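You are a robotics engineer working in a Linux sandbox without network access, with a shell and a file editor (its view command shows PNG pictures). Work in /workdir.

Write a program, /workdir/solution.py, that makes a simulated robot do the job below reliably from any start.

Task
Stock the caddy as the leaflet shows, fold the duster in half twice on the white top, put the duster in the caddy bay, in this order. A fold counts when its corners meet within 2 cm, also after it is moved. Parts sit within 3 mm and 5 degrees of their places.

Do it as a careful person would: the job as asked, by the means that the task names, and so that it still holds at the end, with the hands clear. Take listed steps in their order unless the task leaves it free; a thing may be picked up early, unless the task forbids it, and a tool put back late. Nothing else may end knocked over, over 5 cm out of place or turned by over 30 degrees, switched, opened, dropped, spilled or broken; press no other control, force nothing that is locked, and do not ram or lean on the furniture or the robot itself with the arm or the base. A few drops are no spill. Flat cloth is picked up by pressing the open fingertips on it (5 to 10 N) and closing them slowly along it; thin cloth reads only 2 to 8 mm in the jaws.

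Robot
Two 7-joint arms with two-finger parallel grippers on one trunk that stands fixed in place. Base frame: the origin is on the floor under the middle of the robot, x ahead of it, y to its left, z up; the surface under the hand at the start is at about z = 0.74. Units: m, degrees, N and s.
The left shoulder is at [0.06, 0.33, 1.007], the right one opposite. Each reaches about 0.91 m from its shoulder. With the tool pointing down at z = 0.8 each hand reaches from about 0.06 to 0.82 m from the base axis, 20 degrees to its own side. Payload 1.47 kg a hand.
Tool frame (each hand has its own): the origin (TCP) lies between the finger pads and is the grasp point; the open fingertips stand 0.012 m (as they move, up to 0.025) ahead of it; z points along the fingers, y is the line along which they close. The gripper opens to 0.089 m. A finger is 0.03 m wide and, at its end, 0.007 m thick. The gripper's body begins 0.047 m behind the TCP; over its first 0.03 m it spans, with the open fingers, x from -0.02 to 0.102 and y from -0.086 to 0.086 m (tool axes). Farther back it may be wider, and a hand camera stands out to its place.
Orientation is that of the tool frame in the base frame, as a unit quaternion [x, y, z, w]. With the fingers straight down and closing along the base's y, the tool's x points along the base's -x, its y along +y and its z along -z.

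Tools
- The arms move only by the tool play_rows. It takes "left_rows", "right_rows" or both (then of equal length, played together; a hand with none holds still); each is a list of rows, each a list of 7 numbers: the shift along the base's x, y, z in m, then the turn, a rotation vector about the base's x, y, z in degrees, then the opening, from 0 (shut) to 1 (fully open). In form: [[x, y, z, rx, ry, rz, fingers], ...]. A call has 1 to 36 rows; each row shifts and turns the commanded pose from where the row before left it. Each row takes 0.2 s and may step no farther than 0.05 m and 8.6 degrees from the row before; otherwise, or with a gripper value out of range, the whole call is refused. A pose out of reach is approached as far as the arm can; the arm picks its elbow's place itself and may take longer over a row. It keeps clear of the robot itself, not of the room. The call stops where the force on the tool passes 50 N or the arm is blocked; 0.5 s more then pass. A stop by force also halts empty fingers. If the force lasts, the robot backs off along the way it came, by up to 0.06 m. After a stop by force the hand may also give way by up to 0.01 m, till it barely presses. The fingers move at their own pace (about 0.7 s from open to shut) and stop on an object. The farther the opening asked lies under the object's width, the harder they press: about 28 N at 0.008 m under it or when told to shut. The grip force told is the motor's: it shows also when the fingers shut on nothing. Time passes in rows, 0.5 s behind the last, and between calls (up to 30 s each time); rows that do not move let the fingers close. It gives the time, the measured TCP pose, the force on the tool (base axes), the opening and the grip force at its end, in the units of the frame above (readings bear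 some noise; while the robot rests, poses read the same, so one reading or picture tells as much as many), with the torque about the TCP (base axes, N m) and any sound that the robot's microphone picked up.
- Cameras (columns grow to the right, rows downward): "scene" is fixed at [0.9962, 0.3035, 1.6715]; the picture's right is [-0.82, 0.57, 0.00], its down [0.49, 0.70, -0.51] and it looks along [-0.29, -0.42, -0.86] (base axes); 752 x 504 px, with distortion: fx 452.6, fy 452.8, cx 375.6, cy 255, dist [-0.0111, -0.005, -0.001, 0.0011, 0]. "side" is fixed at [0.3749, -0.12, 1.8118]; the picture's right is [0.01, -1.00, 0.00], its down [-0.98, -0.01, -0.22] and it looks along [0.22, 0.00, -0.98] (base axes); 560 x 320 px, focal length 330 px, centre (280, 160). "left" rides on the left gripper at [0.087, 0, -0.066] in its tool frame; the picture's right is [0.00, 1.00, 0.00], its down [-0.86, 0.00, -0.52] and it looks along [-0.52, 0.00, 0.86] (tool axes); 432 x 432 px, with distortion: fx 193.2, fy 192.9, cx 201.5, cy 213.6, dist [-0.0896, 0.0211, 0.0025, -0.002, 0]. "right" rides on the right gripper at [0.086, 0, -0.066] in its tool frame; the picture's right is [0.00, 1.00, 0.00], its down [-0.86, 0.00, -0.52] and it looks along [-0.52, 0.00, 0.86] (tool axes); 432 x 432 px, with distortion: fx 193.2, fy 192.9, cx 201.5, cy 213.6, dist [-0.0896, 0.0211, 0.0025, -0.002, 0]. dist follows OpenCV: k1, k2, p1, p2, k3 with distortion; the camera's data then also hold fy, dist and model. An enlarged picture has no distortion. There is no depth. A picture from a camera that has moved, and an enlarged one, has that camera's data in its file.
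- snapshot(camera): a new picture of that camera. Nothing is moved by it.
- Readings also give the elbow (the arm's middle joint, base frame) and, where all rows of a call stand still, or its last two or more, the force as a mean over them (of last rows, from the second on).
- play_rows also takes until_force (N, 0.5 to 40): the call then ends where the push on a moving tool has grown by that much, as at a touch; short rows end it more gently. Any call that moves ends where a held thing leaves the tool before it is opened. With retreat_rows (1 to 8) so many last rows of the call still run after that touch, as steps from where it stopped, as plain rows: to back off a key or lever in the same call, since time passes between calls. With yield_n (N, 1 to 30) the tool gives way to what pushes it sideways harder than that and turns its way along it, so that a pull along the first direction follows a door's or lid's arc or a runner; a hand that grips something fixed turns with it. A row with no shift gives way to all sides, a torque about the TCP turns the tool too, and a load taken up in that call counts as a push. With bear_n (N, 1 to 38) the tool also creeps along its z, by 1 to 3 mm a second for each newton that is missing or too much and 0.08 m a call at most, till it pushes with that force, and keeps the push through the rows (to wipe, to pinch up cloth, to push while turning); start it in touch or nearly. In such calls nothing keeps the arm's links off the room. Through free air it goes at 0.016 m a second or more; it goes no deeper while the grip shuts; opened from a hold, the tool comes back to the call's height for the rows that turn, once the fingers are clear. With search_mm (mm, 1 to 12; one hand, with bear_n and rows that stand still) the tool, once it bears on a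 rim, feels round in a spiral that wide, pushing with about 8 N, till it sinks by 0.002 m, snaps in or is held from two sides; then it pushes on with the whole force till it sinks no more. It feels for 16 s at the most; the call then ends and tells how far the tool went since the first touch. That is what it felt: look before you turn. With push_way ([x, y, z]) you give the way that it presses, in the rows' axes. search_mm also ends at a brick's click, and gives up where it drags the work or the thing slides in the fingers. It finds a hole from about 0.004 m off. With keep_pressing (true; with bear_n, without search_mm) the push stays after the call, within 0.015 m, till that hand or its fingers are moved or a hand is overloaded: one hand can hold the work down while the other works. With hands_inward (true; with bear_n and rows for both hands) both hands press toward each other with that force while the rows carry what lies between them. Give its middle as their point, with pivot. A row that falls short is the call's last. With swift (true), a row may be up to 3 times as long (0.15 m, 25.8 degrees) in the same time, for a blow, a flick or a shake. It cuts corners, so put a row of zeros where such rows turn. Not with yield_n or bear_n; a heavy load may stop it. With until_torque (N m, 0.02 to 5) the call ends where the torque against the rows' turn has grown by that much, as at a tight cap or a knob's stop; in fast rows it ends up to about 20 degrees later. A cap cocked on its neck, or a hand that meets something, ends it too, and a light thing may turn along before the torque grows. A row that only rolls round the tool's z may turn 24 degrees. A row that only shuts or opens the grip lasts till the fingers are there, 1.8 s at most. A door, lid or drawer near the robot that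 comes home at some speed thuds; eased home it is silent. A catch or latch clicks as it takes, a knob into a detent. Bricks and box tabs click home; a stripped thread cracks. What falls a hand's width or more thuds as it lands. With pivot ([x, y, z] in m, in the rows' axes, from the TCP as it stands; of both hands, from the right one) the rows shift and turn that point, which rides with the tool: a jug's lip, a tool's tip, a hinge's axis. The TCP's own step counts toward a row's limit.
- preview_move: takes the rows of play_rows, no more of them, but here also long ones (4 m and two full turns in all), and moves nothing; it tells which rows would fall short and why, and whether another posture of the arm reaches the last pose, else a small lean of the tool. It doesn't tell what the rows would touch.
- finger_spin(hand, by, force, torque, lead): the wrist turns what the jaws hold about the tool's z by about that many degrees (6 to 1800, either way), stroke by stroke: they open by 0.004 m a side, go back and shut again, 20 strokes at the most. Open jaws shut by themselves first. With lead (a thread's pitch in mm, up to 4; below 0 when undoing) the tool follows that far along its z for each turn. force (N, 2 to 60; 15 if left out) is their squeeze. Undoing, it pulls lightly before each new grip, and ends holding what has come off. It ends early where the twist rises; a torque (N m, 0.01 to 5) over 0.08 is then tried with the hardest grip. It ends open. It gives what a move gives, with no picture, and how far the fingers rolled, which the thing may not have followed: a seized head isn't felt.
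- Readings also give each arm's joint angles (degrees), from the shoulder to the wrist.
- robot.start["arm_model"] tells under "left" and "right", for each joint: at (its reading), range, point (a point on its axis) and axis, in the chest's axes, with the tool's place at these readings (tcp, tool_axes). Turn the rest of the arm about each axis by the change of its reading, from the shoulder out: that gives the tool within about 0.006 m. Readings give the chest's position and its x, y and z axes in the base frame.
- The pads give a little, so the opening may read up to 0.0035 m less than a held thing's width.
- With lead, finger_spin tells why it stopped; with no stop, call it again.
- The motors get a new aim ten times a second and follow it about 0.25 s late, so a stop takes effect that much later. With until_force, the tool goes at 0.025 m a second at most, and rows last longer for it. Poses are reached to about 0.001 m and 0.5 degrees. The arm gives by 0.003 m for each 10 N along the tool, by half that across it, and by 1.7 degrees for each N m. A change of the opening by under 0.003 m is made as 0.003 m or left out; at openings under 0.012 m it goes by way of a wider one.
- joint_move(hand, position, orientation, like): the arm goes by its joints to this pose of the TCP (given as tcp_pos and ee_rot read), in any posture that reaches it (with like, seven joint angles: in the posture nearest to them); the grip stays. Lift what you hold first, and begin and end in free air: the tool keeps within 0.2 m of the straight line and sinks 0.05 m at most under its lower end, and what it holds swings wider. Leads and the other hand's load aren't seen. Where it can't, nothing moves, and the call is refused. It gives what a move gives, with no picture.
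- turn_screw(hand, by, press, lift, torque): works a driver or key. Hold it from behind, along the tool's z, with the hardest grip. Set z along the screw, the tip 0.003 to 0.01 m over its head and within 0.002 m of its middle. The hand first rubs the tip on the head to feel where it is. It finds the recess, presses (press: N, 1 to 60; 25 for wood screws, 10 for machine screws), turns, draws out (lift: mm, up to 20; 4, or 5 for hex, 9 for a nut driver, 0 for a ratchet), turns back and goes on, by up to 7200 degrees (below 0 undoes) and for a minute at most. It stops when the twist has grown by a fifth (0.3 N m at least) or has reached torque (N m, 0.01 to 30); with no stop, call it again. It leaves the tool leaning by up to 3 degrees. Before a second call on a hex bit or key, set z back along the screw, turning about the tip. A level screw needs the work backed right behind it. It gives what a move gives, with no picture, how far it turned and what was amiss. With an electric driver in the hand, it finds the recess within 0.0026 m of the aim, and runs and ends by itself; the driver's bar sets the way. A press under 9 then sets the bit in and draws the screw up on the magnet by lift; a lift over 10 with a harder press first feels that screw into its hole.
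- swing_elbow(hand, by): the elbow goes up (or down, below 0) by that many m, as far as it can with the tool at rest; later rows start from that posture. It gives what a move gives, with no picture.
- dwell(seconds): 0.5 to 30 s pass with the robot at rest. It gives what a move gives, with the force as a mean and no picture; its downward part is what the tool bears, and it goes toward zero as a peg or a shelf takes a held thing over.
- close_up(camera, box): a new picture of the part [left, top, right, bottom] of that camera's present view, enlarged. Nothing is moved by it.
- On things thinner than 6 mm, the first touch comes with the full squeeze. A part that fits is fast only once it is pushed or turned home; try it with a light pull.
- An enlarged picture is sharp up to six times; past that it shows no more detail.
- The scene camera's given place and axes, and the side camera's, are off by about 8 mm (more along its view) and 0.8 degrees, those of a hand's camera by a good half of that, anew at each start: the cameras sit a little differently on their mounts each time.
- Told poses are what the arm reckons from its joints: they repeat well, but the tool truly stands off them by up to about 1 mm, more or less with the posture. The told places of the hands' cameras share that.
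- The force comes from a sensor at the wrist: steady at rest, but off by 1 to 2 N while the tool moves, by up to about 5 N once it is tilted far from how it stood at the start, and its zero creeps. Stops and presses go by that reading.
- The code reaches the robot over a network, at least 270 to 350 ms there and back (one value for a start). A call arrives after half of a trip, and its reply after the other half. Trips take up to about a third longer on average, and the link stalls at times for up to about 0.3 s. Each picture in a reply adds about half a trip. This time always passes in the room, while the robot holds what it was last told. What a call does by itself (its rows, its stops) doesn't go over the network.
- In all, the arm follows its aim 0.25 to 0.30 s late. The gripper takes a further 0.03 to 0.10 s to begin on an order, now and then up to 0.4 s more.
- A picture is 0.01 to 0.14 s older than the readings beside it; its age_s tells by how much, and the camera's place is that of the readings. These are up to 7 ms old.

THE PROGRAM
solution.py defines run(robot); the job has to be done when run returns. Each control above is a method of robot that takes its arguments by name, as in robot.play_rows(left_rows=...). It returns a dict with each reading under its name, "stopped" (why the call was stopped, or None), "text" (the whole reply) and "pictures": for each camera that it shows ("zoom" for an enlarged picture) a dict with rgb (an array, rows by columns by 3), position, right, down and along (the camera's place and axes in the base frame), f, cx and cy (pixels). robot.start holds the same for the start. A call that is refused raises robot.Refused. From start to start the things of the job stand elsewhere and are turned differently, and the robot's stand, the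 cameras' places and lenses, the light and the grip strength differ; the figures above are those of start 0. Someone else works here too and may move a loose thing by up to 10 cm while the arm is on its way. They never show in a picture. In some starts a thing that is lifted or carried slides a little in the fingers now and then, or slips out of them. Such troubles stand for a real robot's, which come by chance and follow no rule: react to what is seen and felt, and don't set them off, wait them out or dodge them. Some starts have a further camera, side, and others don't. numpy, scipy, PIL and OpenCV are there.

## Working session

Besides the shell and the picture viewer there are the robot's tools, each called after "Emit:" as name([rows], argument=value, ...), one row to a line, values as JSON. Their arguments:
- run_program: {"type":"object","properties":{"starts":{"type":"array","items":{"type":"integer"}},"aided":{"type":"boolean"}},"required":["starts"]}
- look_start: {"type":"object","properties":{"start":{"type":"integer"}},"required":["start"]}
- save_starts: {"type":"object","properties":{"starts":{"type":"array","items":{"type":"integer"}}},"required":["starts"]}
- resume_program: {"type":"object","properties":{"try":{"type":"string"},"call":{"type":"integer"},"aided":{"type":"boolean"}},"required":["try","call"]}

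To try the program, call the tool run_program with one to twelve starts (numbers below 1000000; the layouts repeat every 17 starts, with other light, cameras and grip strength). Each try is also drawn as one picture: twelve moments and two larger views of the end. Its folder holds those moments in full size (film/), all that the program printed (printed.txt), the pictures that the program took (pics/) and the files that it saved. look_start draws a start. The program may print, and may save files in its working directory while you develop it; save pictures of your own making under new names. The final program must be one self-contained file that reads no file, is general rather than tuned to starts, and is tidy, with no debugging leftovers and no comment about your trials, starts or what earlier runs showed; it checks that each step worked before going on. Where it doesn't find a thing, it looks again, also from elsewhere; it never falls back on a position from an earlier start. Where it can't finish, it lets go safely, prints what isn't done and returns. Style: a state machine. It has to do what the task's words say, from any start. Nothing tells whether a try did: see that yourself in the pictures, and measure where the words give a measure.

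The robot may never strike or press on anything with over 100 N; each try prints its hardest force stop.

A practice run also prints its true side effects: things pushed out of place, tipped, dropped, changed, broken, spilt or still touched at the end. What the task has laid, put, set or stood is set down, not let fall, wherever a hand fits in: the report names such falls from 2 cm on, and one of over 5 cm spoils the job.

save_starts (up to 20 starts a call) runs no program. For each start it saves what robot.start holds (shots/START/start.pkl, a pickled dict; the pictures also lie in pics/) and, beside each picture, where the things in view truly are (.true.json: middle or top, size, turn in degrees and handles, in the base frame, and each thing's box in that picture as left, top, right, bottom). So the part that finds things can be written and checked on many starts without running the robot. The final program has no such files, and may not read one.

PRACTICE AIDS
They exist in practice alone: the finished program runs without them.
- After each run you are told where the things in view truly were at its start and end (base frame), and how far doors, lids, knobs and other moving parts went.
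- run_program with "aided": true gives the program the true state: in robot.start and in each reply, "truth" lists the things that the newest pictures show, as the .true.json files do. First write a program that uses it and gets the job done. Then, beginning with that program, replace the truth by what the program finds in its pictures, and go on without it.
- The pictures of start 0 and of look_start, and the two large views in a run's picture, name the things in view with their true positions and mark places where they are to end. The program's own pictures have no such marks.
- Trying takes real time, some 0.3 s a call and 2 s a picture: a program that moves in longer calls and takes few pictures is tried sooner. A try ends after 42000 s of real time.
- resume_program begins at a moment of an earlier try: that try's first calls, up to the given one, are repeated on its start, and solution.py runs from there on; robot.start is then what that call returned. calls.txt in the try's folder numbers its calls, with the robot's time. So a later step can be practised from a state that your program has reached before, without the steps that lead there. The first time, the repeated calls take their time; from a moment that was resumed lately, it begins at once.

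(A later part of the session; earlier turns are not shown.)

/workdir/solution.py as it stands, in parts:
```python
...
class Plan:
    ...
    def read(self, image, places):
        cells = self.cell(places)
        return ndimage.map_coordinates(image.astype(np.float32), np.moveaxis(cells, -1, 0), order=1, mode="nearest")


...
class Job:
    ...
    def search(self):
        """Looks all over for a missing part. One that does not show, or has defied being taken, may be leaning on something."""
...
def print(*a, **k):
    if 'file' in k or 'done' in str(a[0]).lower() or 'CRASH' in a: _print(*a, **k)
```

```bash
cd /workdir/dev; cat cloth.py
```

```text
# ---------------------------------------------------------------- seeing the duster

SQUARE = 0.336

Edge = collections.namedtuple("Edge", "middle along inward length")
Tip = collections.namedtuple("Tip", "point way merit")
Box = collections.namedtuple("Box", "middle yaw size outer lack")


def is_yellow(view):
    return view.yellow > 0.17


def corner_spread(view, corner, first, second):
    """At a folded corner whose edges leave it these two ways: how blunt it is, and how far within it the top layer ends."""
    step = 0.0005
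    steps = np.arange(-50, 130) * step
    points = corner + steps[:, None, None] * first + steps[:, None] * second
    cells = np.argwhere(ndimage.binary_opening((view.sample(view.yellow, points) > 0.12) & view.clear(points))[:120, :120])
    if not len(cells) or cells.min(0).max() > 90:
        return np.full(2, np.inf)
    light = np.log(view.sample(view.light, points) + 0.02)
    shadows = np.max([ndimage.gaussian_filter(light, wide) - ndimage.gaussian_filter(light, narrow)
                      for wide, narrow in (((3, 5), (1, 5)), ((5, 3), (5, 1)))], axis=0)
    diagonal = cells.min(0)[:, None] + np.arange(80)
    lines = np.flatnonzero(shadows[tuple(diagonal)] > 0.016)
    return step * np.array([np.linalg.norm(cells - cells.min(0), axis=1).min(), lines.max(initial=0)])


class Outline:
    """The duster's silhouette on a level; its area is zero if the views do not show it."""

    def __init__(self, views, level):
        self.views, self.level, self.plan = views, level, Plan([0.3, -0.7], [1.1, 0.6], 0.002)
        cover, self.seen = self.plan.mean(views, level, is_yellow)
        labels, _ = ndimage.label(cover > 0.5)
        sizes = np.bincount(labels.ravel())[1:] * self.plan.step ** 2
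        self.area = sizes.max(initial=0.0) * (sizes.max(initial=0.0) > 0.005)
        if self.area:
            mask = ndimage.binary_fill_holes(labels == sizes.argmax() + 1)
            self.whole = bool(self.seen[ndimage.binary_dilation(mask, iterations=2)].all())
            self.middle = at_height(self.plan.xy[mask].mean(0), 0.0)
            inside, outside = ndimage.distance_transform_edt(mask), ndimage.distance_transform_edt(~mask)
            self.depths = ndimage.gaussian_filter(np.where(mask, inside - 0.5, 0.5 - outside), 0.7) * self.plan.step
            cells = max(cv2.findContours(mask.astype(np.uint8), cv2.RETR_EXTERNAL, cv2.CHAIN_APPROX_NONE)[0], key=len)
            self.rim = np.pad(self.plan.place(cells[:, 0, ::-1]), ((0, 0), (0, 1)))

    def depth(self, points):
        """How far points lie within the outline; below zero outside it."""
        points = np.asarray(points, float)
        return self.plan.read(self.depths, points.reshape(-1, 3)).reshape(points.shape[:-1])

    def span(self, point, way):
        """Where a line through the point first enters the outline and last leaves it."""
        steps = np.arange(-0.4, 0.4, 0.0005)
        inside = steps[self.depth(point + steps[:, None] * way) > 0]
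        return np.array([inside[0], inside[-1]]) if len(inside) else np.zeros(2)

    def vertices(self, tolerance):
        hull = cv2.convexHull(self.rim[:, :2].astype(np.float32))
        return np.pad(cv2.approxPolyDP(hull, tolerance, True)[:, 0].astype(float), ((0, 0), (0, 1)))

    def full_edges(self):
        """The straight stretches that are as long as a side of the duster and have square ends."""
        vertices = self.vertices(0.012)
        for a, b in zip(vertices, np.roll(vertices, 1, 0)):
            middle, along, half = (a + b) / 2, unit(b - a), math.dist(a, b) / 2
            if half < 0.1:
                continue
            for reach in (0.016, 0.009, 0.006):
                inward = np.cross(along, UP) * np.sign(np.cross(along, UP) @ (self.middle - middle))
                s, t = (self.rim - middle) @ along, (self.rim - middle) @ inward
                near = (np.abs(t) < reach) & (np.abs(s) < half - 0.012)
                if near.sum() > 20:
                    slope, offset = np.polyfit(s[near], t[near], 1)
                    middle, along = middle + offset * inward, unit(along + slope * inward)
            middle = middle - inward * self.plan.step / 2
            first, second = (self.span(middle + d * inward, along) for d in (0.018, 0.048))
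            ends = 1.6 * first - 0.6 * second
            edge = Edge(middle + ends.mean() * along, along, inward, ends[1] - ends[0])
            line = edge.middle + np.linspace(-0.45, 0.45, 30)[:, None] * edge.length * along
            if (abs(edge.length - SQUARE + 0.01) < 0.035 and np.abs(first - second).max() < 0.012
                    and np.abs(self.depth(line)).max() < 0.02):
                yield edge

    def crisp(self, edge):
        """Whether the outline fills both corners at the ends of an edge."""
        corners = edge.middle + np.outer((-0.5, 0.5), edge.along) * edge.length
        note("crisp", self.depth(corners).round(4))
        return self.depth(corners).min() > -0.009

    def box(self):
        """The rectangle that fits the outline, the size of the one that holds it all, and how far the rim falls short."""
        middle, _, yaw = cv2.minAreaRect(self.rim[:, :2].astype(np.float32) * 1000)

        def local(p):
            return (self.rim[:, :2] - p[:2]) @ turn([0, 0, p[2]])[:2, :2]

        start = np.array([*np.divide(middle, 1000), wrap(yaw, 90), 0, 0])
        start[3:] = np.ptp(local(start), axis=0) / 2
        scale = np.array([0.001, 0.001, 0.5, 0.001, 0.001])
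        fit, off = robust_fit(lambda p: (np.abs(local(p)) - p[3:]).max(1), start, scale, start, 30 * scale, 0.003)
        return Box(at_height(fit, 0.0), fit[2], 2 * fit[3:] + self.plan.step, 2 * start[3:] + self.plan.step, -off.min())

    def creases(self):
        """How sharply the light changes in each cell, as it does at a fold or at a layer's edge."""
        light = np.log(self.plan.mean(self.views, self.level, lambda view: view.light)[0] + 0.02)
        return np.hypot(*np.gradient(ndimage.gaussian_filter(light, 0.7)))

    def smooth(self):
        """Whether no flap lies turned back on the duster."""
        note("smooth", np.sort(self.creases()[self.depths > 0.022])[-15:-14])
        return (self.creases()[self.depths > 0.022] > 0.07).sum() < 15

    def tips(self):
        """The points that stand out, each with the way it points and how much it looks like a free, flat corner."""
        creases = self.creases()
        rings = self.rim[:, None, None] + np.array([0.016, 0.032, 0.05])[:, None, None] * spokes(48)
        inside = self.depth(rings) > 0
        shares = inside.mean(2)
        sharpness = ndimage.gaussian_filter1d(shares.mean(1), 1.0, mode="wrap")
        found = []
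        for i in np.flatnonzero((sharpness == ndimage.minimum_filter1d(sharpness, 25, mode="wrap")) & (sharpness < 0.44)):
            away = np.linalg.norm(self.plan.xy - self.rim[i, :2], axis=-1)
            patch = (away < 0.06) & (self.depths > 0.006)
            if patch.sum() > 20 and self.seen[away < 0.012].all():
                rough, stubby = np.sqrt(np.mean(creases[patch] ** 2)), max(0.135 - math.dist(self.rim[i], self.middle), 0)
                merit = 1 - 4 * np.abs(shares[i] - 0.25).mean() - 8 * rough - 10 * stubby
                found.append(Tip(self.rim[i], unit(self.rim[i] - rings[i][inside[i]].mean(0)), merit))
        return sorted(found, key=lambda tip: -tip.merit)

    def foothold(self, target, closing, gap, margin):
        """The place nearest to the target at which both open fingertips stand on the duster, or None."""
        places = Plan(target - 0.07, target + 0.07, 0.002).at(0.0).reshape(-1, 3)
        places = places[np.minimum(*(self.depth(places + s * gap * closing) for s in (0.5, -0.5))) > margin]
        return places[np.linalg.norm(places - target, axis=1).argmin()] if len(places) else None

    def agreement(self, view, place):
        """The share of the surroundings of a place in which a newer view shows the duster where this outline has it."""
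        points = Plan(place - 0.09, place + 0.09, 0.004).at(self.level)
        depth = self.depth(points)
        telling = view.clear(points) & (np.abs(depth) > 0.008) & (np.abs(depth) < 0.035)
        same = (view.sample(is_yellow(view).astype(np.float32), points) > 0.5) == (depth > 0)
        return same[telling].mean() if telling.any() else 1.0
```

```bash
cd /workdir/dev; sed -n 1,230p fold.py
```

```text
# ---------------------------------------------------------------- handling the duster

PINCH_AHEAD, TOW = 0.022, 0.028
ONE_LAYER, TWO_LAYERS, FOUR_LAYERS = 0.0014, 0.0032, (0.0034, 0.007)
SCOOP = [(-0.042, 0.04, 0.07), (-0.042, -0.04, 0.07), (-0.006, -0.04, 0.07), (-0.006, -0.022, 0.05), (-0.008, -0.008, 0.034),
         (-0.01, -0.002, 0.02)]
LOW_POSTURE = [70, 15, -35, 165, 12, -57, 108]


class Pair:
    """Both hands as one body, placed by the point midway between their fingertips, a yaw and a forward lean."""

    def __init__(self, rig):
        self.rig = rig
        left, right = self.tips()
        self.middle, self.half = (left + right) / 2, math.dist(left[:2], right[:2]) / 2
        self.yaw, self.lean, self.least_gap = wrap(bearing_of(left - right) - 90), 0.0, 0.001
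        self.axes = {side: turn([0, 0, -self.yaw]) @ rig.axes(side) for side in SIDES}

    def tips(self):
        return [self.rig.pos(side) + PINCH_AHEAD * self.rig.axes(side)[:, 2] for side in SIDES]

    def splay(self, left, right):
        """From the next move on, the cameras face outward and the fingers lean inward by these angles."""
        self.axes = {"left": tool_axes(90, -left), "right": tool_axes(-90, -right)}

    def upright(self):
        """From the next move on, the fingers lean only as the pair does, and the cameras do not face inward."""
        for side, out in OUTWARD.items():
            outward = 90 + wrap(out * bearing_of(self.axes[side][:, 0]) - 90)
            self.axes[side] = tool_axes(out * np.clip(outward, 0, 90))

    def pose(self, side, middle, yaw, lean):
        axes = turn([0, 0, yaw]) @ turn([0, -lean, 0]) @ self.axes[side]
        return middle + OUTWARD[side] * self.half * heading(yaw + 90) - PINCH_AHEAD * axes[:, 2], axes

    def go(self, *way, gap=None, **options):
        """Goes through (middle, yaw, lean) waypoints, turning in small steps so that the hands keep their distance."""
        steps = []
        for middle, yaw, lean in way:
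            count = max(1, math.ceil(abs(yaw - self.yaw) / 8))
            changes = (self.middle, middle), (self.yaw, yaw), (self.lean, lean)
            steps += zip(*(np.linspace(old, new, count + 1)[1:] for old, new in changes))
            self.middle, self.yaw, self.lean = middle, yaw, lean
        return self.rig.move(**{side: [(*self.pose(side, *step), gap) for step in steps] for side in SIDES}, **options)

    def carry(self, *way, **options):
        stopped = self.go(*way, **options)
        if min(self.rig.gap(side) for side in SIDES) < self.least_gap:
            raise Slip("the duster slipped out of the fingers")
        if stopped and stopped != SHORT:
            raise Trouble("the hands were stopped on their way")

    def stretch(self, half):
        """Parts the hands until the cloth between them is just taut."""
        self.half = half
        self.go((self.middle, self.yaw, self.lean), until_force=2)
        self.half = math.dist(*self.tips()) / 2 - 0.004


class Folder:
    """Opens the duster out, folds it and puts it in the bay."""

    def __init__(self, bench):
        self.bench, self.rig = bench, bench.rig
        self.main = bench.hand
        self.other = "left" if self.main == "right" else "right"
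        self.out = OUTWARD[self.other]
        self.square_on = -math.degrees(math.atan(bench.front[1]))
        self.centre = bench.caddy.origin[1] + 0.395 * self.out
        self.seen_at = self.centre + 0.1 * self.out
        self.disturbed, self.hint, self.dice = False, (np.zeros(3), 0.0), np.random.default_rng(0)

    def place(self, depth, aside, height):
        """A point by its distance behind the top's edge, from the work's centre line away from the caddy, and over the top."""
        y = self.centre + aside * self.out
        return np.array([self.bench.front[0] + self.bench.front[1] * y + depth, y, self.bench.top + height])

    def holds(self, side):
        return self.rig.asked[side] < 0.001 < self.rig.gap(side)

    def view(self, depth, y):
        eye = at_height(self.place(depth, (y - self.centre) * self.out, 0), self.bench.top + 0.34)
        corners = at_height(eye, self.bench.top) + [[0.33, 0.27, 0], [-0.12, -0.27, 0]]
        return self.bench.look_down(eye, 0, corners)

    def seen_from(self):
        """The y at which the camera is as nearly over the duster as it gets beside the other hand."""
        return self.out * min(self.seen_at * self.out, self.centre * self.out + 0.12)

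    def look(self, thickness=0.003):
        """The duster's outline, from more places if the first view does not show all of it."""
        views = []
        for depth, y in ((0.05, self.seen_from()), (0.16, self.centre + 0.12 * self.out), (0.0, self.centre - 0.1 * self.out),
                         (0.1, self.bench.caddy.origin[1])):
            views.append(self.view(depth, y))
            outline = Outline(views, self.bench.top + thickness)
            if outline.area and outline.whole:
                break
        if not outline.area:
            raise Trouble("the duster was not found")
        note("outline", round(outline.area / SQUARE ** 2, 2), outline.whole, outline.middle[:2])
        self.seen_at = outline.middle[1]
        return outline

    def look_closer(self, outline):
        """Adds a view from above the duster's far side, which trims off what only seems to be covered by raised folds."""
        view = self.view(min(self.bench.inland(outline.rim).max() - 0.04, 0.26), self.seen_from())
        closer = Outline(outline.views + [view], outline.level)
        return closer if closer.area else outline

    def corner_spread(self, box, aside, height, steepest):
        """Judges a near corner of the folded duster from beyond it, where the edges of its layers face the camera."""
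        first, second = heading(box.yaw), -aside * self.out * heading(box.yaw + 90)
        corner = at_height(box.middle - (box.size[0] * first + box.size[1] * second) / 2, self.bench.top + height)
        yaw = bearing_of(-first - second)
        side, idle = (self.other, self.main) if aside > 0 else (self.main, self.other)
        poses = [eye_pose(corner + 0.2 * turn(angle * heading(yaw + 90)) @ UP, yaw, 26 - angle)
                 for angle in range(steepest, -30, -4)]
        self.bench.park(idle)
        self.bench.travel(*next((pose for pose in poses if self.rig.slack(side, *pose) > 0.005), poses[-1]), FULL_GAP, side)
        spread = corner_spread(self.rig.look(side, around(corner - 0.015 * heading(yaw), 0.06)), corner, first, second)
        note("CORNER", corner[:2].round(4).tolist(), round(yaw, 1), steepest, (spread * 1e3).round(1))
        self.bench.park(side)
        return spread

    def touch_pose(self, place, yaw, lean, gap):
        """The pose in which the open fingertips stand on the top around a place."""
        axes = tool_axes(yaw, lean)
        corner = -0.014 * np.clip(lean / 11.5, -1, 1)
        return at_height(place, self.bench.top) - axes @ [corner, 0, tip_length(gap)], axes

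    def reach(self, side, place, yaw, leans=(0, 8, -8, 16, -16, 25, -25, 35, -35)):
        """A pinch at this place as (place, yaw, lean), as upright as the arm allows. None if it cannot be made."""
        if place is None or self.bench.inland(place) < 0.012 or abs(yaw - self.rig.azimuth(side, place)) > 172:
            return None
        if self.bench.caddy.distance(place) < 0.045 and not self.bench.caddy.in_bay(place, 0.05):
            return None
        for lean in leans:
            tcp, axes = self.touch_pose(place, yaw, lean, 0.05)
            if min(self.rig.slack(side, tcp + up * UP, axes) for up in (0, 0.09)) > 0.004:
                return place, yaw, lean
        return None

    def hover(self, side, spot, gap):
        tcp, axes = self.touch_pose(*spot, gap)
        self.bench.travel(tcp + 0.08 * UP, axes, gap, side)

    def approach(self, outline, spots, gap, agreement):
        """Brings the open fingers over their spots and makes sure that the duster still lies there as it was seen."""
        if not self.holds(self.other):
            self.bench.park(self.other)
        if self.main in spots:
            self.hover(self.main, spots[self.main], gap)
        else:
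            self.bench.park(self.main)
        if self.other in spots:
            self.hover(self.other, spots[self.other], gap)
        for side, spot in spots.items():
            found = outline.agreement(self.rig.look(side), spot[0])
            note("pinch", side, spot[0][:2], spot[1], spot[2], found)
            if found < agreement:
                raise Trouble("the duster does not lie as it was seen")

    def press_and_close(self, spots, gap, flat=True):
        """Presses the open fingertips on the cloth, closes them along it and lifts them a little."""
        rig = self.rig
        poses = {side: self.touch_pose(*spot, gap) for side, spot in spots.items()}
        way = {side: [(tcp + 0.008 * UP, axes)] for side, (tcp, axes) in poses.items()}
        if rig.move(**way, speed=0.1, **({} if flat else dict(until_force=7))):
            for side in spots:
                rig.go(side, *way[side], until_force=7)
        rig.move(**{side: [(None,)] for side in spots}, least=3, bear_n=8, push_way=DOWN)
        with contextlib.suppress(Slip):
            rig.move(**{side: [(None, None, 0.0)] for side in spots}, least=5, settle=2, bear_n=8, push_way=DOWN)
            rig.move(**{side: [(rig.pos(side) + 0.008 * UP,)] for side in spots}, settle=4)
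        note("gaps", [rig.gap(side) for side in spots])

    def pinch(self, outline, spots, gap, flat=True):
        """Takes hold of the duster at these spots; a hand that misses tries again, wider."""
        rig = self.rig
        self.approach(outline, spots, gap, 0.85 if flat else 0.6)
        for wider in (0.0, 0.008, 0.016):
            if wider:
                rig.move(**{side: [(rig.pos(side) + 0.012 * UP, None, gap + wider)] for side in spots}, least=3)
                places = {side: outline.foothold(place, heading(yaw + 90), gap + wider, 0.006)
                          for side, (place, yaw, _) in spots.items()}
                spots = {side: spot if places[side] is None else (places[side], *spot[1:]) for side, spot in spots.items()}
            self.press_and_close(spots, gap + wider, flat)
            spots = {side: spot for side, spot in spots.items() if rig.gap(side) < ONE_LAYER}
            if not spots:
                self.disturbed = True
                return
        raise Trouble("the fingers did not get hold of the duster")

    def release(self, sides, gap, back=0.0):
        """Opens the fingers, draws them back along their length and parks the hands."""
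        rig = self.rig
        rig.move(**{side: [(None, None, gap)] for side in sides}, least=4)
        clear = {side: rig.pos(side) - back * rig.axes(side)[:, 2] for side in sides}
        rig.move(**{side: [(p,), (p + 0.08 * UP,)] for side, p in clear.items()}, speed=0.09)
        for side in sides:
            self.bench.park(side, over_top=True)

    def set_down(self, pair, way, speed, gap, back=0.0):
        """Carries the duster to its place and lets go of it there, but nowhere else."""
        pair.carry(*way, speed=speed)
        if math.dist(np.mean(pair.tips(), axis=0), pair.middle) > 0.02:
            raise Trouble("the hands did not get to where the duster is laid")
        self.release(SIDES, gap, back)

    def trail(self, side):
        """Lets the duster hang from one hand and draws it out along the top, away from the caddy."""
        rig, high = self.rig, (self.place(0.11, -0.13, 0.45), tool_axes(self.square_on, 45))
        end, lean = (self.place(0.15, 0.32, 0.04), 10) if side == self.other else (self.place(0.15, 0.12, 0.04), 35)
        lifted = at_height(rig.pos(side), max(rig.pos(side)[2], self.bench.top + 0.19))
        if rig.go(side, (lifted, tool_axes(rig.azimuth(side, lifted), 30)), high, speed=0.16, settle=3):
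            self.bench.travel(*high, side=side)
        way = (end + [0, -0.06 * self.out, 0.025], tool_axes(rig.azimuth(side, end), lean)), (end,)
        if rig.go(side, *way, speed=0.13):
            self.bench.travel(end, way[0][1], side=side)
        self.seen_at = self.centre + 0.06 * self.out

    def put_down(self):
        """Lays whatever is held of the duster on the free part of the top, by one hand, and clears the hands away."""
        keepers = [side for side in (self.other, self.main) if self.holds(side) and self.disturbed][:1]
        for side in SIDES:
            if side not in keepers:
```

```bash
cd /workdir/dev; sed -n 231,460p fold.py
```

```text
                self.release([side], max(self.rig.asked[side], 0.04))
        for side in keepers:
            with contextlib.suppress(Slip):
                self.trail(side)
            self.release([side], 0.05)

    def tip_spots(self, outline, side, tip):
        """The ways in which a hand can pinch a tip, as (merit, spot), the best first."""
        found = []
        for yaw in OUTWARD[side] * np.arange(-60, 121, 15):
            closing = heading(yaw + 90)
            spot = self.reach(side, outline.foothold(tip.point, closing, 0.046, 0.006), yaw)
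            if spot:
                deepest = max(math.dist(tip.point, spot[0] + s * closing) for s in (0.023, -0.023))
                found.append((tip.merit - 8 * max(deepest - 0.055, 0) - 0.3 * max(0.7 - abs(closing @ tip.way), 0)
                              - 0.002 * abs(spot[2]) - 0.0005 * abs(yaw - 50 * OUTWARD[side]), spot))
        return sorted(found, key=lambda way: -way[0])

    def hands_fit(self, *poses):
        """Whether two hands and their wrists keep clear of each other."""
        hands = [tcp + hand_points(0.06) @ axes.T for tcp, axes in poses]
        wrists = [tcp - np.linspace(0.1, 0.25, 4)[:, None] * axes[:, 2] for tcp, axes in poses]
        return all(np.linalg.norm(a[:, None] - b, axis=-1).min() > room for (a, b), room in ((hands, 0.05), (wrists, 0.15)))

    def tips_of(self, outline, whim):
        """The outline's tips; `whim` brings chance into their merits, so that a failed choice is not repeated for ever."""
        tips = [tip._replace(merit=tip.merit + whim * self.dice.normal()) for tip in outline.tips()]
        note("tips", [(t.point[:2].round(3).tolist(), round(float(t.merit), 2)) for t in tips])
        return tips

    def pair_spots(self, outline, whim):
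        """Pinches on two clean tips that lie about as far apart as two corners do, or None."""
        tips = self.tips_of(outline, whim)
        ways = [[(tip, *way) for tip in tips for way in self.tip_spots(outline, side, tip)[:5] if way[0] > 0.62]
                for side in SIDES]
        pairs = [(merit_a + merit_b, left, right) for (a, merit_a, left), (b, merit_b, right) in itertools.product(*ways)
                 if 0.17 < math.dist(a.point, b.point) < 1.1 * SQUARE and unit(left[0] - right[0])[1] > 0.35]
        for _, *spots in sorted(pairs, key=lambda pair: -pair[0]):
            if self.hands_fit(*(self.touch_pose(*spot, 0.05) for spot in spots)):
                return dict(zip(SIDES, spots))
        return None

    def draw_out(self, outline, whim):
        """Lets the duster hang by one tip and draws it out along the top, away from the caddy. Gives the holding hand."""
        rig, tips = self.rig, self.tips_of(outline, whim) + [Tip(outline.middle, heading(90), -1.0)]
        (known, worth), self.hint = self.hint, (np.zeros(3), 0.0)
        ways = sorted(((merit - 0.5 * (side == self.main) + worth * (math.dist(tip.point, known) < 0.08), side, spot)
                       for side in SIDES for tip in tips for merit, spot in self.tip_spots(outline, side, tip)[:1]),
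                      key=lambda way: -way[0])
        if not ways:
            raise Trouble("the duster lies out of reach")
        _, side, spot = ways[0]
        self.pinch(outline, {side: spot}, 0.046, flat=False)
        if rig.gap(side) > TWO_LAYERS and len(ways) > 1 and ways[1][0] > 0.5:
            self.release([side], 0.046)
            _, side, spot = ways[1]
            self.pinch(outline, {side: spot}, 0.046, flat=False)
        self.trail(side)
        if not self.holds(side):
            raise Slip("the duster slipped out of the fingers")
        return side

    def take_second_tip(self, whim, anyway):
        """With one tip held and the rest drawn out, pinches a tip at the side. Tells whether that was worth doing.

        Held by a free corner, the duster reaches nearly as far as its diagonal, to the opposite corner."""
        outline = Outline([self.view(0.05, self.seen_at)], self.bench.top + 0.006)
        if not outline.area:
            raise Trouble("the duster was not found")
        holding = self.rig.pos(self.other), self.rig.axes(self.other)
        held = at_height(holding[0], 0.0)
        tail = max(outline.rim, key=lambda point: math.dist(point, held))
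        note("tail", tail[:2], math.dist(tail, held))
        if math.dist(tail, held) < SQUARE - 0.008 and not anyway:
            self.hint = held, -0.4
            return False
        opposite = np.interp(math.dist(tail, held), (0.29, 0.35), (0.0, 0.7))
        ways = [(merit - opposite * (math.dist(tip.point, tail) < 0.06) - 3 * max(0.24 - math.dist(tip.point, held), 0), spot)
                for tip in self.tips_of(outline, whim) if math.dist(tip.point, held) > 0.17
                for merit, spot in self.tip_spots(outline, self.main, tip)]
        for _, spot in sorted(ways, key=lambda way: -way[0]):
            if self.hands_fit(holding, self.touch_pose(*spot, 0.05)):
                self.pinch(outline, {self.main: spot}, 0.046, flat=False)
                return True
        raise Trouble("no second tip of the duster could be reached")

    def edge_spots(self, outline, edge, depth, inset):
        """Pinches for both hands at the ends of a line that runs `depth` within an edge. None if out of reach."""
        along = edge.along * np.sign(edge.along[1])
        middle = edge.middle + depth * edge.inward
        low, high = outline.span(middle, along)
        spots = {"left": self.reach("left", middle + (high - inset) * along, bearing_of(along)),
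                 "right": self.reach("right", middle + (low + inset) * along, bearing_of(-along))}
        return spots if all(spots.values()) and along[1] > 0.3 else None

    def lay_flat(self, shift, depth):
        """Hangs the duster from both hands before the top's edge and draws it over that edge, that far onto the top."""
        pair, yaw = Pair(self.rig), self.square_on
        pair.half = max(pair.half - 0.012, 0.08)
        pair.carry((pair.middle + 0.05 * UP, pair.yaw, 0), speed=0.12)
        pair.upright()
        pair.carry((self.place(0.076, shift / 2, 0.375), yaw, 45), speed=0.15)
        pair.stretch(0.24)
        note("stretched", pair.half * 2)
        aside = pair.half - 0.16 + shift
        pair.carry((self.place(-0.035, aside, 0.32), yaw, 30), (self.place(-0.042, aside, 0.16), yaw, 10), speed=0.13)
        self.set_down(pair, [(self.place(0.088, aside, 0.068), yaw, 10), (self.place(depth - 0.007, aside, 0.024), yaw, 25),
                             (self.place(depth, aside, 0.014), yaw, 25)], 0.1, 0.04)
        self.seen_at = self.place(0, aside, 0)[1]

    def fold(self, aside, height):
        """Lifts the pinched middle line, hangs the halves before the top's edge and draws them over it, taut and even."""
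        pair, yaw = Pair(self.rig), self.square_on
        pair.half -= 0.001
        lifted = at_height(pair.middle - 0.03 * heading(yaw), self.bench.top + 0.185)
        lean = 20 * (abs(pair.yaw - yaw) < 45)
        pair.carry((pair.middle + 0.03 * UP, pair.yaw, 0), (lifted, pair.yaw, lean), speed=0.08)
        pair.carry((self.place(0.06, aside, 0.185), yaw, lean), (self.place(-0.035, aside, 0.18), yaw, 20),
                   (self.place(-0.04, aside, 0.1), yaw, 10), speed=0.08, spin=25)
        note("hanging")
        end = self.place(SQUARE / 2 - 0.008, aside, height)
        lean = next((lean for lean in range(-15, 20, 5)
                     if min(self.rig.slack(side, *pair.pose(side, end + 0.01 * UP, yaw, lean)) for side in SIDES) > 0.005), 20)
        way = (self.place(0.035, aside, 0.05), yaw, lean / 2), (end + [-0.007, 0, 0.008], yaw, lean), (end, yaw, lean)
        self.set_down(pair, way, 0.07, 0.03, 0.035)
        self.seen_at = end[1]

    def cross_spots(self, box):
        """Grips at both ends of the halved duster's short middle line. None if out of reach."""
        way = heading(box.yaw)
        crest = box.middle + box.size[0] / 2 * way
        spots = {self.other: self.reach(self.other, crest - 0.013 * way, box.yaw, (0,)),
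                 self.main: (crest - (SQUARE / 2 - 0.014) * way, box.yaw, LEAN)}
        return spots if all(spots.values()) else None

    def pinch_both_layers(self, outline, spots):
        """Tows the pinched fold a little, which raises a ridge in both layers, and takes that ridge at the open edges."""
        rig, far, near = self.rig, self.other, self.main
        self.approach(outline, spots, 0.044, 0.85)
        self.press_and_close({far: spots[far]}, 0.044)
        if rig.gap(far) > TWO_LAYERS:
            self.disturbed, start, tow = True, rig.pos(far) + 0.012 * UP, TOW * heading(spots[far][1])
            rig.go(far, (start,), (start + tow,), speed=0.05, settle=2)
            note("towed")
            tcp = self.touch_pose(*spots[near], 0.02)[0] + tow
            if not rig.go(near, (tcp + 0.05 * UP,), (tcp + 0.009 * UP,), speed=0.08):
                rig.go(near, (None, None, 0.0), least=5, settle=2)
        note("gaps", [rig.gap(side) for side in spots])
        note("took")
        if not (self.holds(far) and self.holds(near) and rig.gap(near) > TWO_LAYERS):
            self.release(SIDES, 0.045)
            raise Trouble("the fingers did not get hold of both layers")

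    def shove(self, outline, box, yaw, twist, shift):
        """Presses the open fingertips on the folded duster and turns and slides it on the top."""
        rig, side, gap = self.rig, self.main, 0.08
        spot = self.reach(side, box.middle, yaw, (0,))
        if not spot:
            raise Trouble("the folded duster lies out of reach")
        self.bench.park(self.other)
        self.hover(side, spot, gap)
        if outline.agreement(rig.look(side), box.middle) < 0.85:
            raise Trouble("the duster does not lie as it was seen")
        rig.go(side, (self.touch_pose(*spot, gap)[0] + 0.01 * UP,), speed=0.1)
        rig.go(side, (None,), least=3, bear_n=5, push_way=DOWN)
        self.disturbed, start = True, rig.pos(side)
        way = [(start + t * shift, tool_axes(yaw + t * twist)) for t in (0.5, 1.0)]
        stopped = rig.go(side, *way, speed=0.05, spin=25, bear_n=5, push_way=DOWN)
        rig.go(side, (rig.pos(side) + 0.015 * UP, None, FULL_GAP), (rig.pos(side) + 0.09 * UP,))
        if stopped:
            raise Trouble("the duster could not be shifted")

    def take_overhang(self, box):
        """Scoops up the edges that droop over the top's edge and takes them by their faces, with both hands. Gives the pair."""
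        rig, yaw = self.rig, self.square_on
        aside = (box.middle[1] - self.centre) * self.out

        def lead_lower_fingers(depth, height, gap):
            lower = tool_axes(yaw, 65) @ [-gap / 2, 0, tip_length(gap) - PINCH_AHEAD]
            speed = 0.1 if gap > 0.06 else 0.04
            return pair.go((self.place(depth, aside, height) - lower, yaw, 65), gap=gap, speed=speed, least=2)

        for side in SIDES:
            self.bench.park(side)
        pair = Pair(rig)
        pair.splay(*(20, 12)[::self.out])
        rig.move(**{side: [(None, None, 0.07)] for side in SIDES})
        pair.half = 0.13
        for side in SIDES:
            rig.swing(side, *pair.pose(side, self.place(-0.02, aside, 0.15), yaw, 60), LOW_POSTURE)
        pair.half, pair.yaw = 0.065, yaw
        if not any(lead_lower_fingers(*stage) for stage in SCOOP):
            rig.move(**{side: [(None, None, 0.0)] for side in SIDES}, least=6, settle=2)
        note("gaps", [rig.gap(side) for side in SIDES])
        if not all(FOUR_LAYERS[0] < rig.gap(side) < FOUR_LAYERS[1] for side in SIDES):
            for depth in (-0.012, -0.045):
                lead_lower_fingers(depth, -0.012, 0.045)
            raise Trouble("the fingers did not get hold of all layers")
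        self.disturbed, pair.least_gap = True, FOUR_LAYERS[0]
        pair.carry((self.place(0.003, aside, 0.04), yaw, 65), (self.place(0.083, aside, 0.14), yaw, 65),
                   (self.place(0.12, aside, 0.2), yaw, 65), speed=0.08)
        return pair

    def lay_in_bay(self, pair):
        """Carries the hanging duster over the bay and lays it in from the far wall toward the near one."""
        caddy = self.bench.caddy

        def over_bay(ahead, height, lean):
            return caddy.world([Caddy.BAY_MIDDLE + ahead, 0.007 * self.out, height - Caddy.BLOCK]), caddy.yaw, lean

        pair.splay(*(34, -2)[::self.out])
        pair.carry(over_bay(0.06, 0.2, 65), speed=0.1, settle=2)
        self.rig.call("swing_elbow", hand=self.main, by=0.04)
        note("over bay")
        way = over_bay(0.06, 0.145, 65), over_bay(-0.018, 0.055, 48), over_bay(-0.045, 0.027, 28)
        self.set_down(pair, way, 0.06, 0.022, 0.06)
        self.seen_at = caddy.origin[1]
```

```bash
cd /workdir/dev; ./clean; cd /workdir; awk 'length>130{print FILENAME": "FNR": "length}' solution.py; grep -n 'note(' solution.py; python3 -m pyflakes solution.py 2>&1 | head; python3 - <<'E'
import ast,re,builtins,symtable
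src=open('/workdir/solution.py').read()
t=ast.parse(src)
defs=[n.name for n in ast.walk(t) if isinstance(n,(ast.FunctionDef,ast.ClassDef))]
for d in defs:
    if len(re.findall(r'\b'+d+r'\b',src))<2: print('unused?',d)
for n in t.body:
    if isinstance(n,ast.Assign):
        for x in ast.walk(n.targets[0]):
            if isinstance(x,ast.Name) and len(re.findall(r'\b'+x.id+r'\b',src))<2: print('unused const',x.id)
import importlib.util
s=importlib.util.spec_from_file_location('sol','/workdir/solution.py'); m=importlib.util.module_from_spec(s); s.loader.exec_module(m)
def walk(st):
    for sym in st.get_symbols():
        if sym.is_global() and sym.is_referenced() and not hasattr(m,sym.get_name()) and not hasattr(builtins,sym.get_name()): print('undefined',sym.get_name(),st.get_name())
        if st.get_type()=='function' and sym.is_local() and not sym.is_referenced() and sym.get_name() not in('_','self','cls'): 
            if not any(sym.get_name() in [q.get_name() for q in c.get_symbols()] for c in st.get_children()): print('unused local',sym.get_name(),st.get_name())
    for c in st.get_children(): walk(c)
walk(symtable.symtable(src,'s','exec'))
attrs={n.attr for n in ast.walk(t) if isinstance(n,ast.Attribute) and isinstance(n.value,ast.Name) and n.value.id in('rig','bench','folder','pair','outline','self')}
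for a in sorted(attrs):
    if a not in defs and not re.search(r'(self\.'+a+r'\b[^=\n]*=|\b'+a+r'\b[^=\n]* = )',src): print('attr?',a)
E
grep -n -i -E 'open\(|imwrite|np\.save|pickle|truth|start [0-9]' solution.py
```

```text
2192 ../solution.py
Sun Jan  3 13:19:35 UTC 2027
python3.13: No module named pyflakes
unused? stock
unused? search
unused? check_stock
unused? fold_once
unused? fold_twice
unused? check_fold
unused? stow
unused? check_bay
undefined kind top
undefined index top
unused local .0 genexpr
unused local .0 genexpr
unused local ring hull
unused local foot_z find_parts
unused local kind find_parts
unused local .0 genexpr
unused local across find_lying
unused local waist find_lying
unused local .0 genexpr
unused local .0 genexpr
unused local hull votes_for
unused local .0 genexpr
unused local y find_front
unused local .0 genexpr
unused local .0 genexpr
unused local .0 genexpr
unused local tip hand_points
unused local eye look_down
unused local yaw look_down
unused local .0 genexpr
unused local .0 genexpr
unused local yaw find_askew
unused local above find_askew
unused local .0 genexpr
unused local .0 genexpr
unused local near solids
unused local skip solids
unused local .0 genexpr
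unused local tcp righting_grips
unused local rig put_aside
unused local side put_aside
unused local lean put_aside
unused local .0 genexpr
unused local turns right
unused local clear press_home
unused local hop press_home
unused local light corner_spread
unused local .0 genexpr
unused local .0 genexpr
unused local gap go
unused local steps go
unused local .0 genexpr
unused local .0 genexpr
unused local .0 genexpr
unused local .0 genexpr
unused local gap press_and_close
unused local places pinch
unused local gap release
unused local back release
unused local .0 genexpr
unused local .0 genexpr
unused local whim tips_of
unused local tips pair_spots
unused local side pair_spots
unused local .0 genexpr
unused local .0 genexpr
unused local opposite take_second_tip
unused local .0 genexpr
unused local twist shove
unused local shift shove
unused local start shove
unused local .0 genexpr
unused local .0 genexpr
unused local .0 genexpr
unused local .0 genexpr
```

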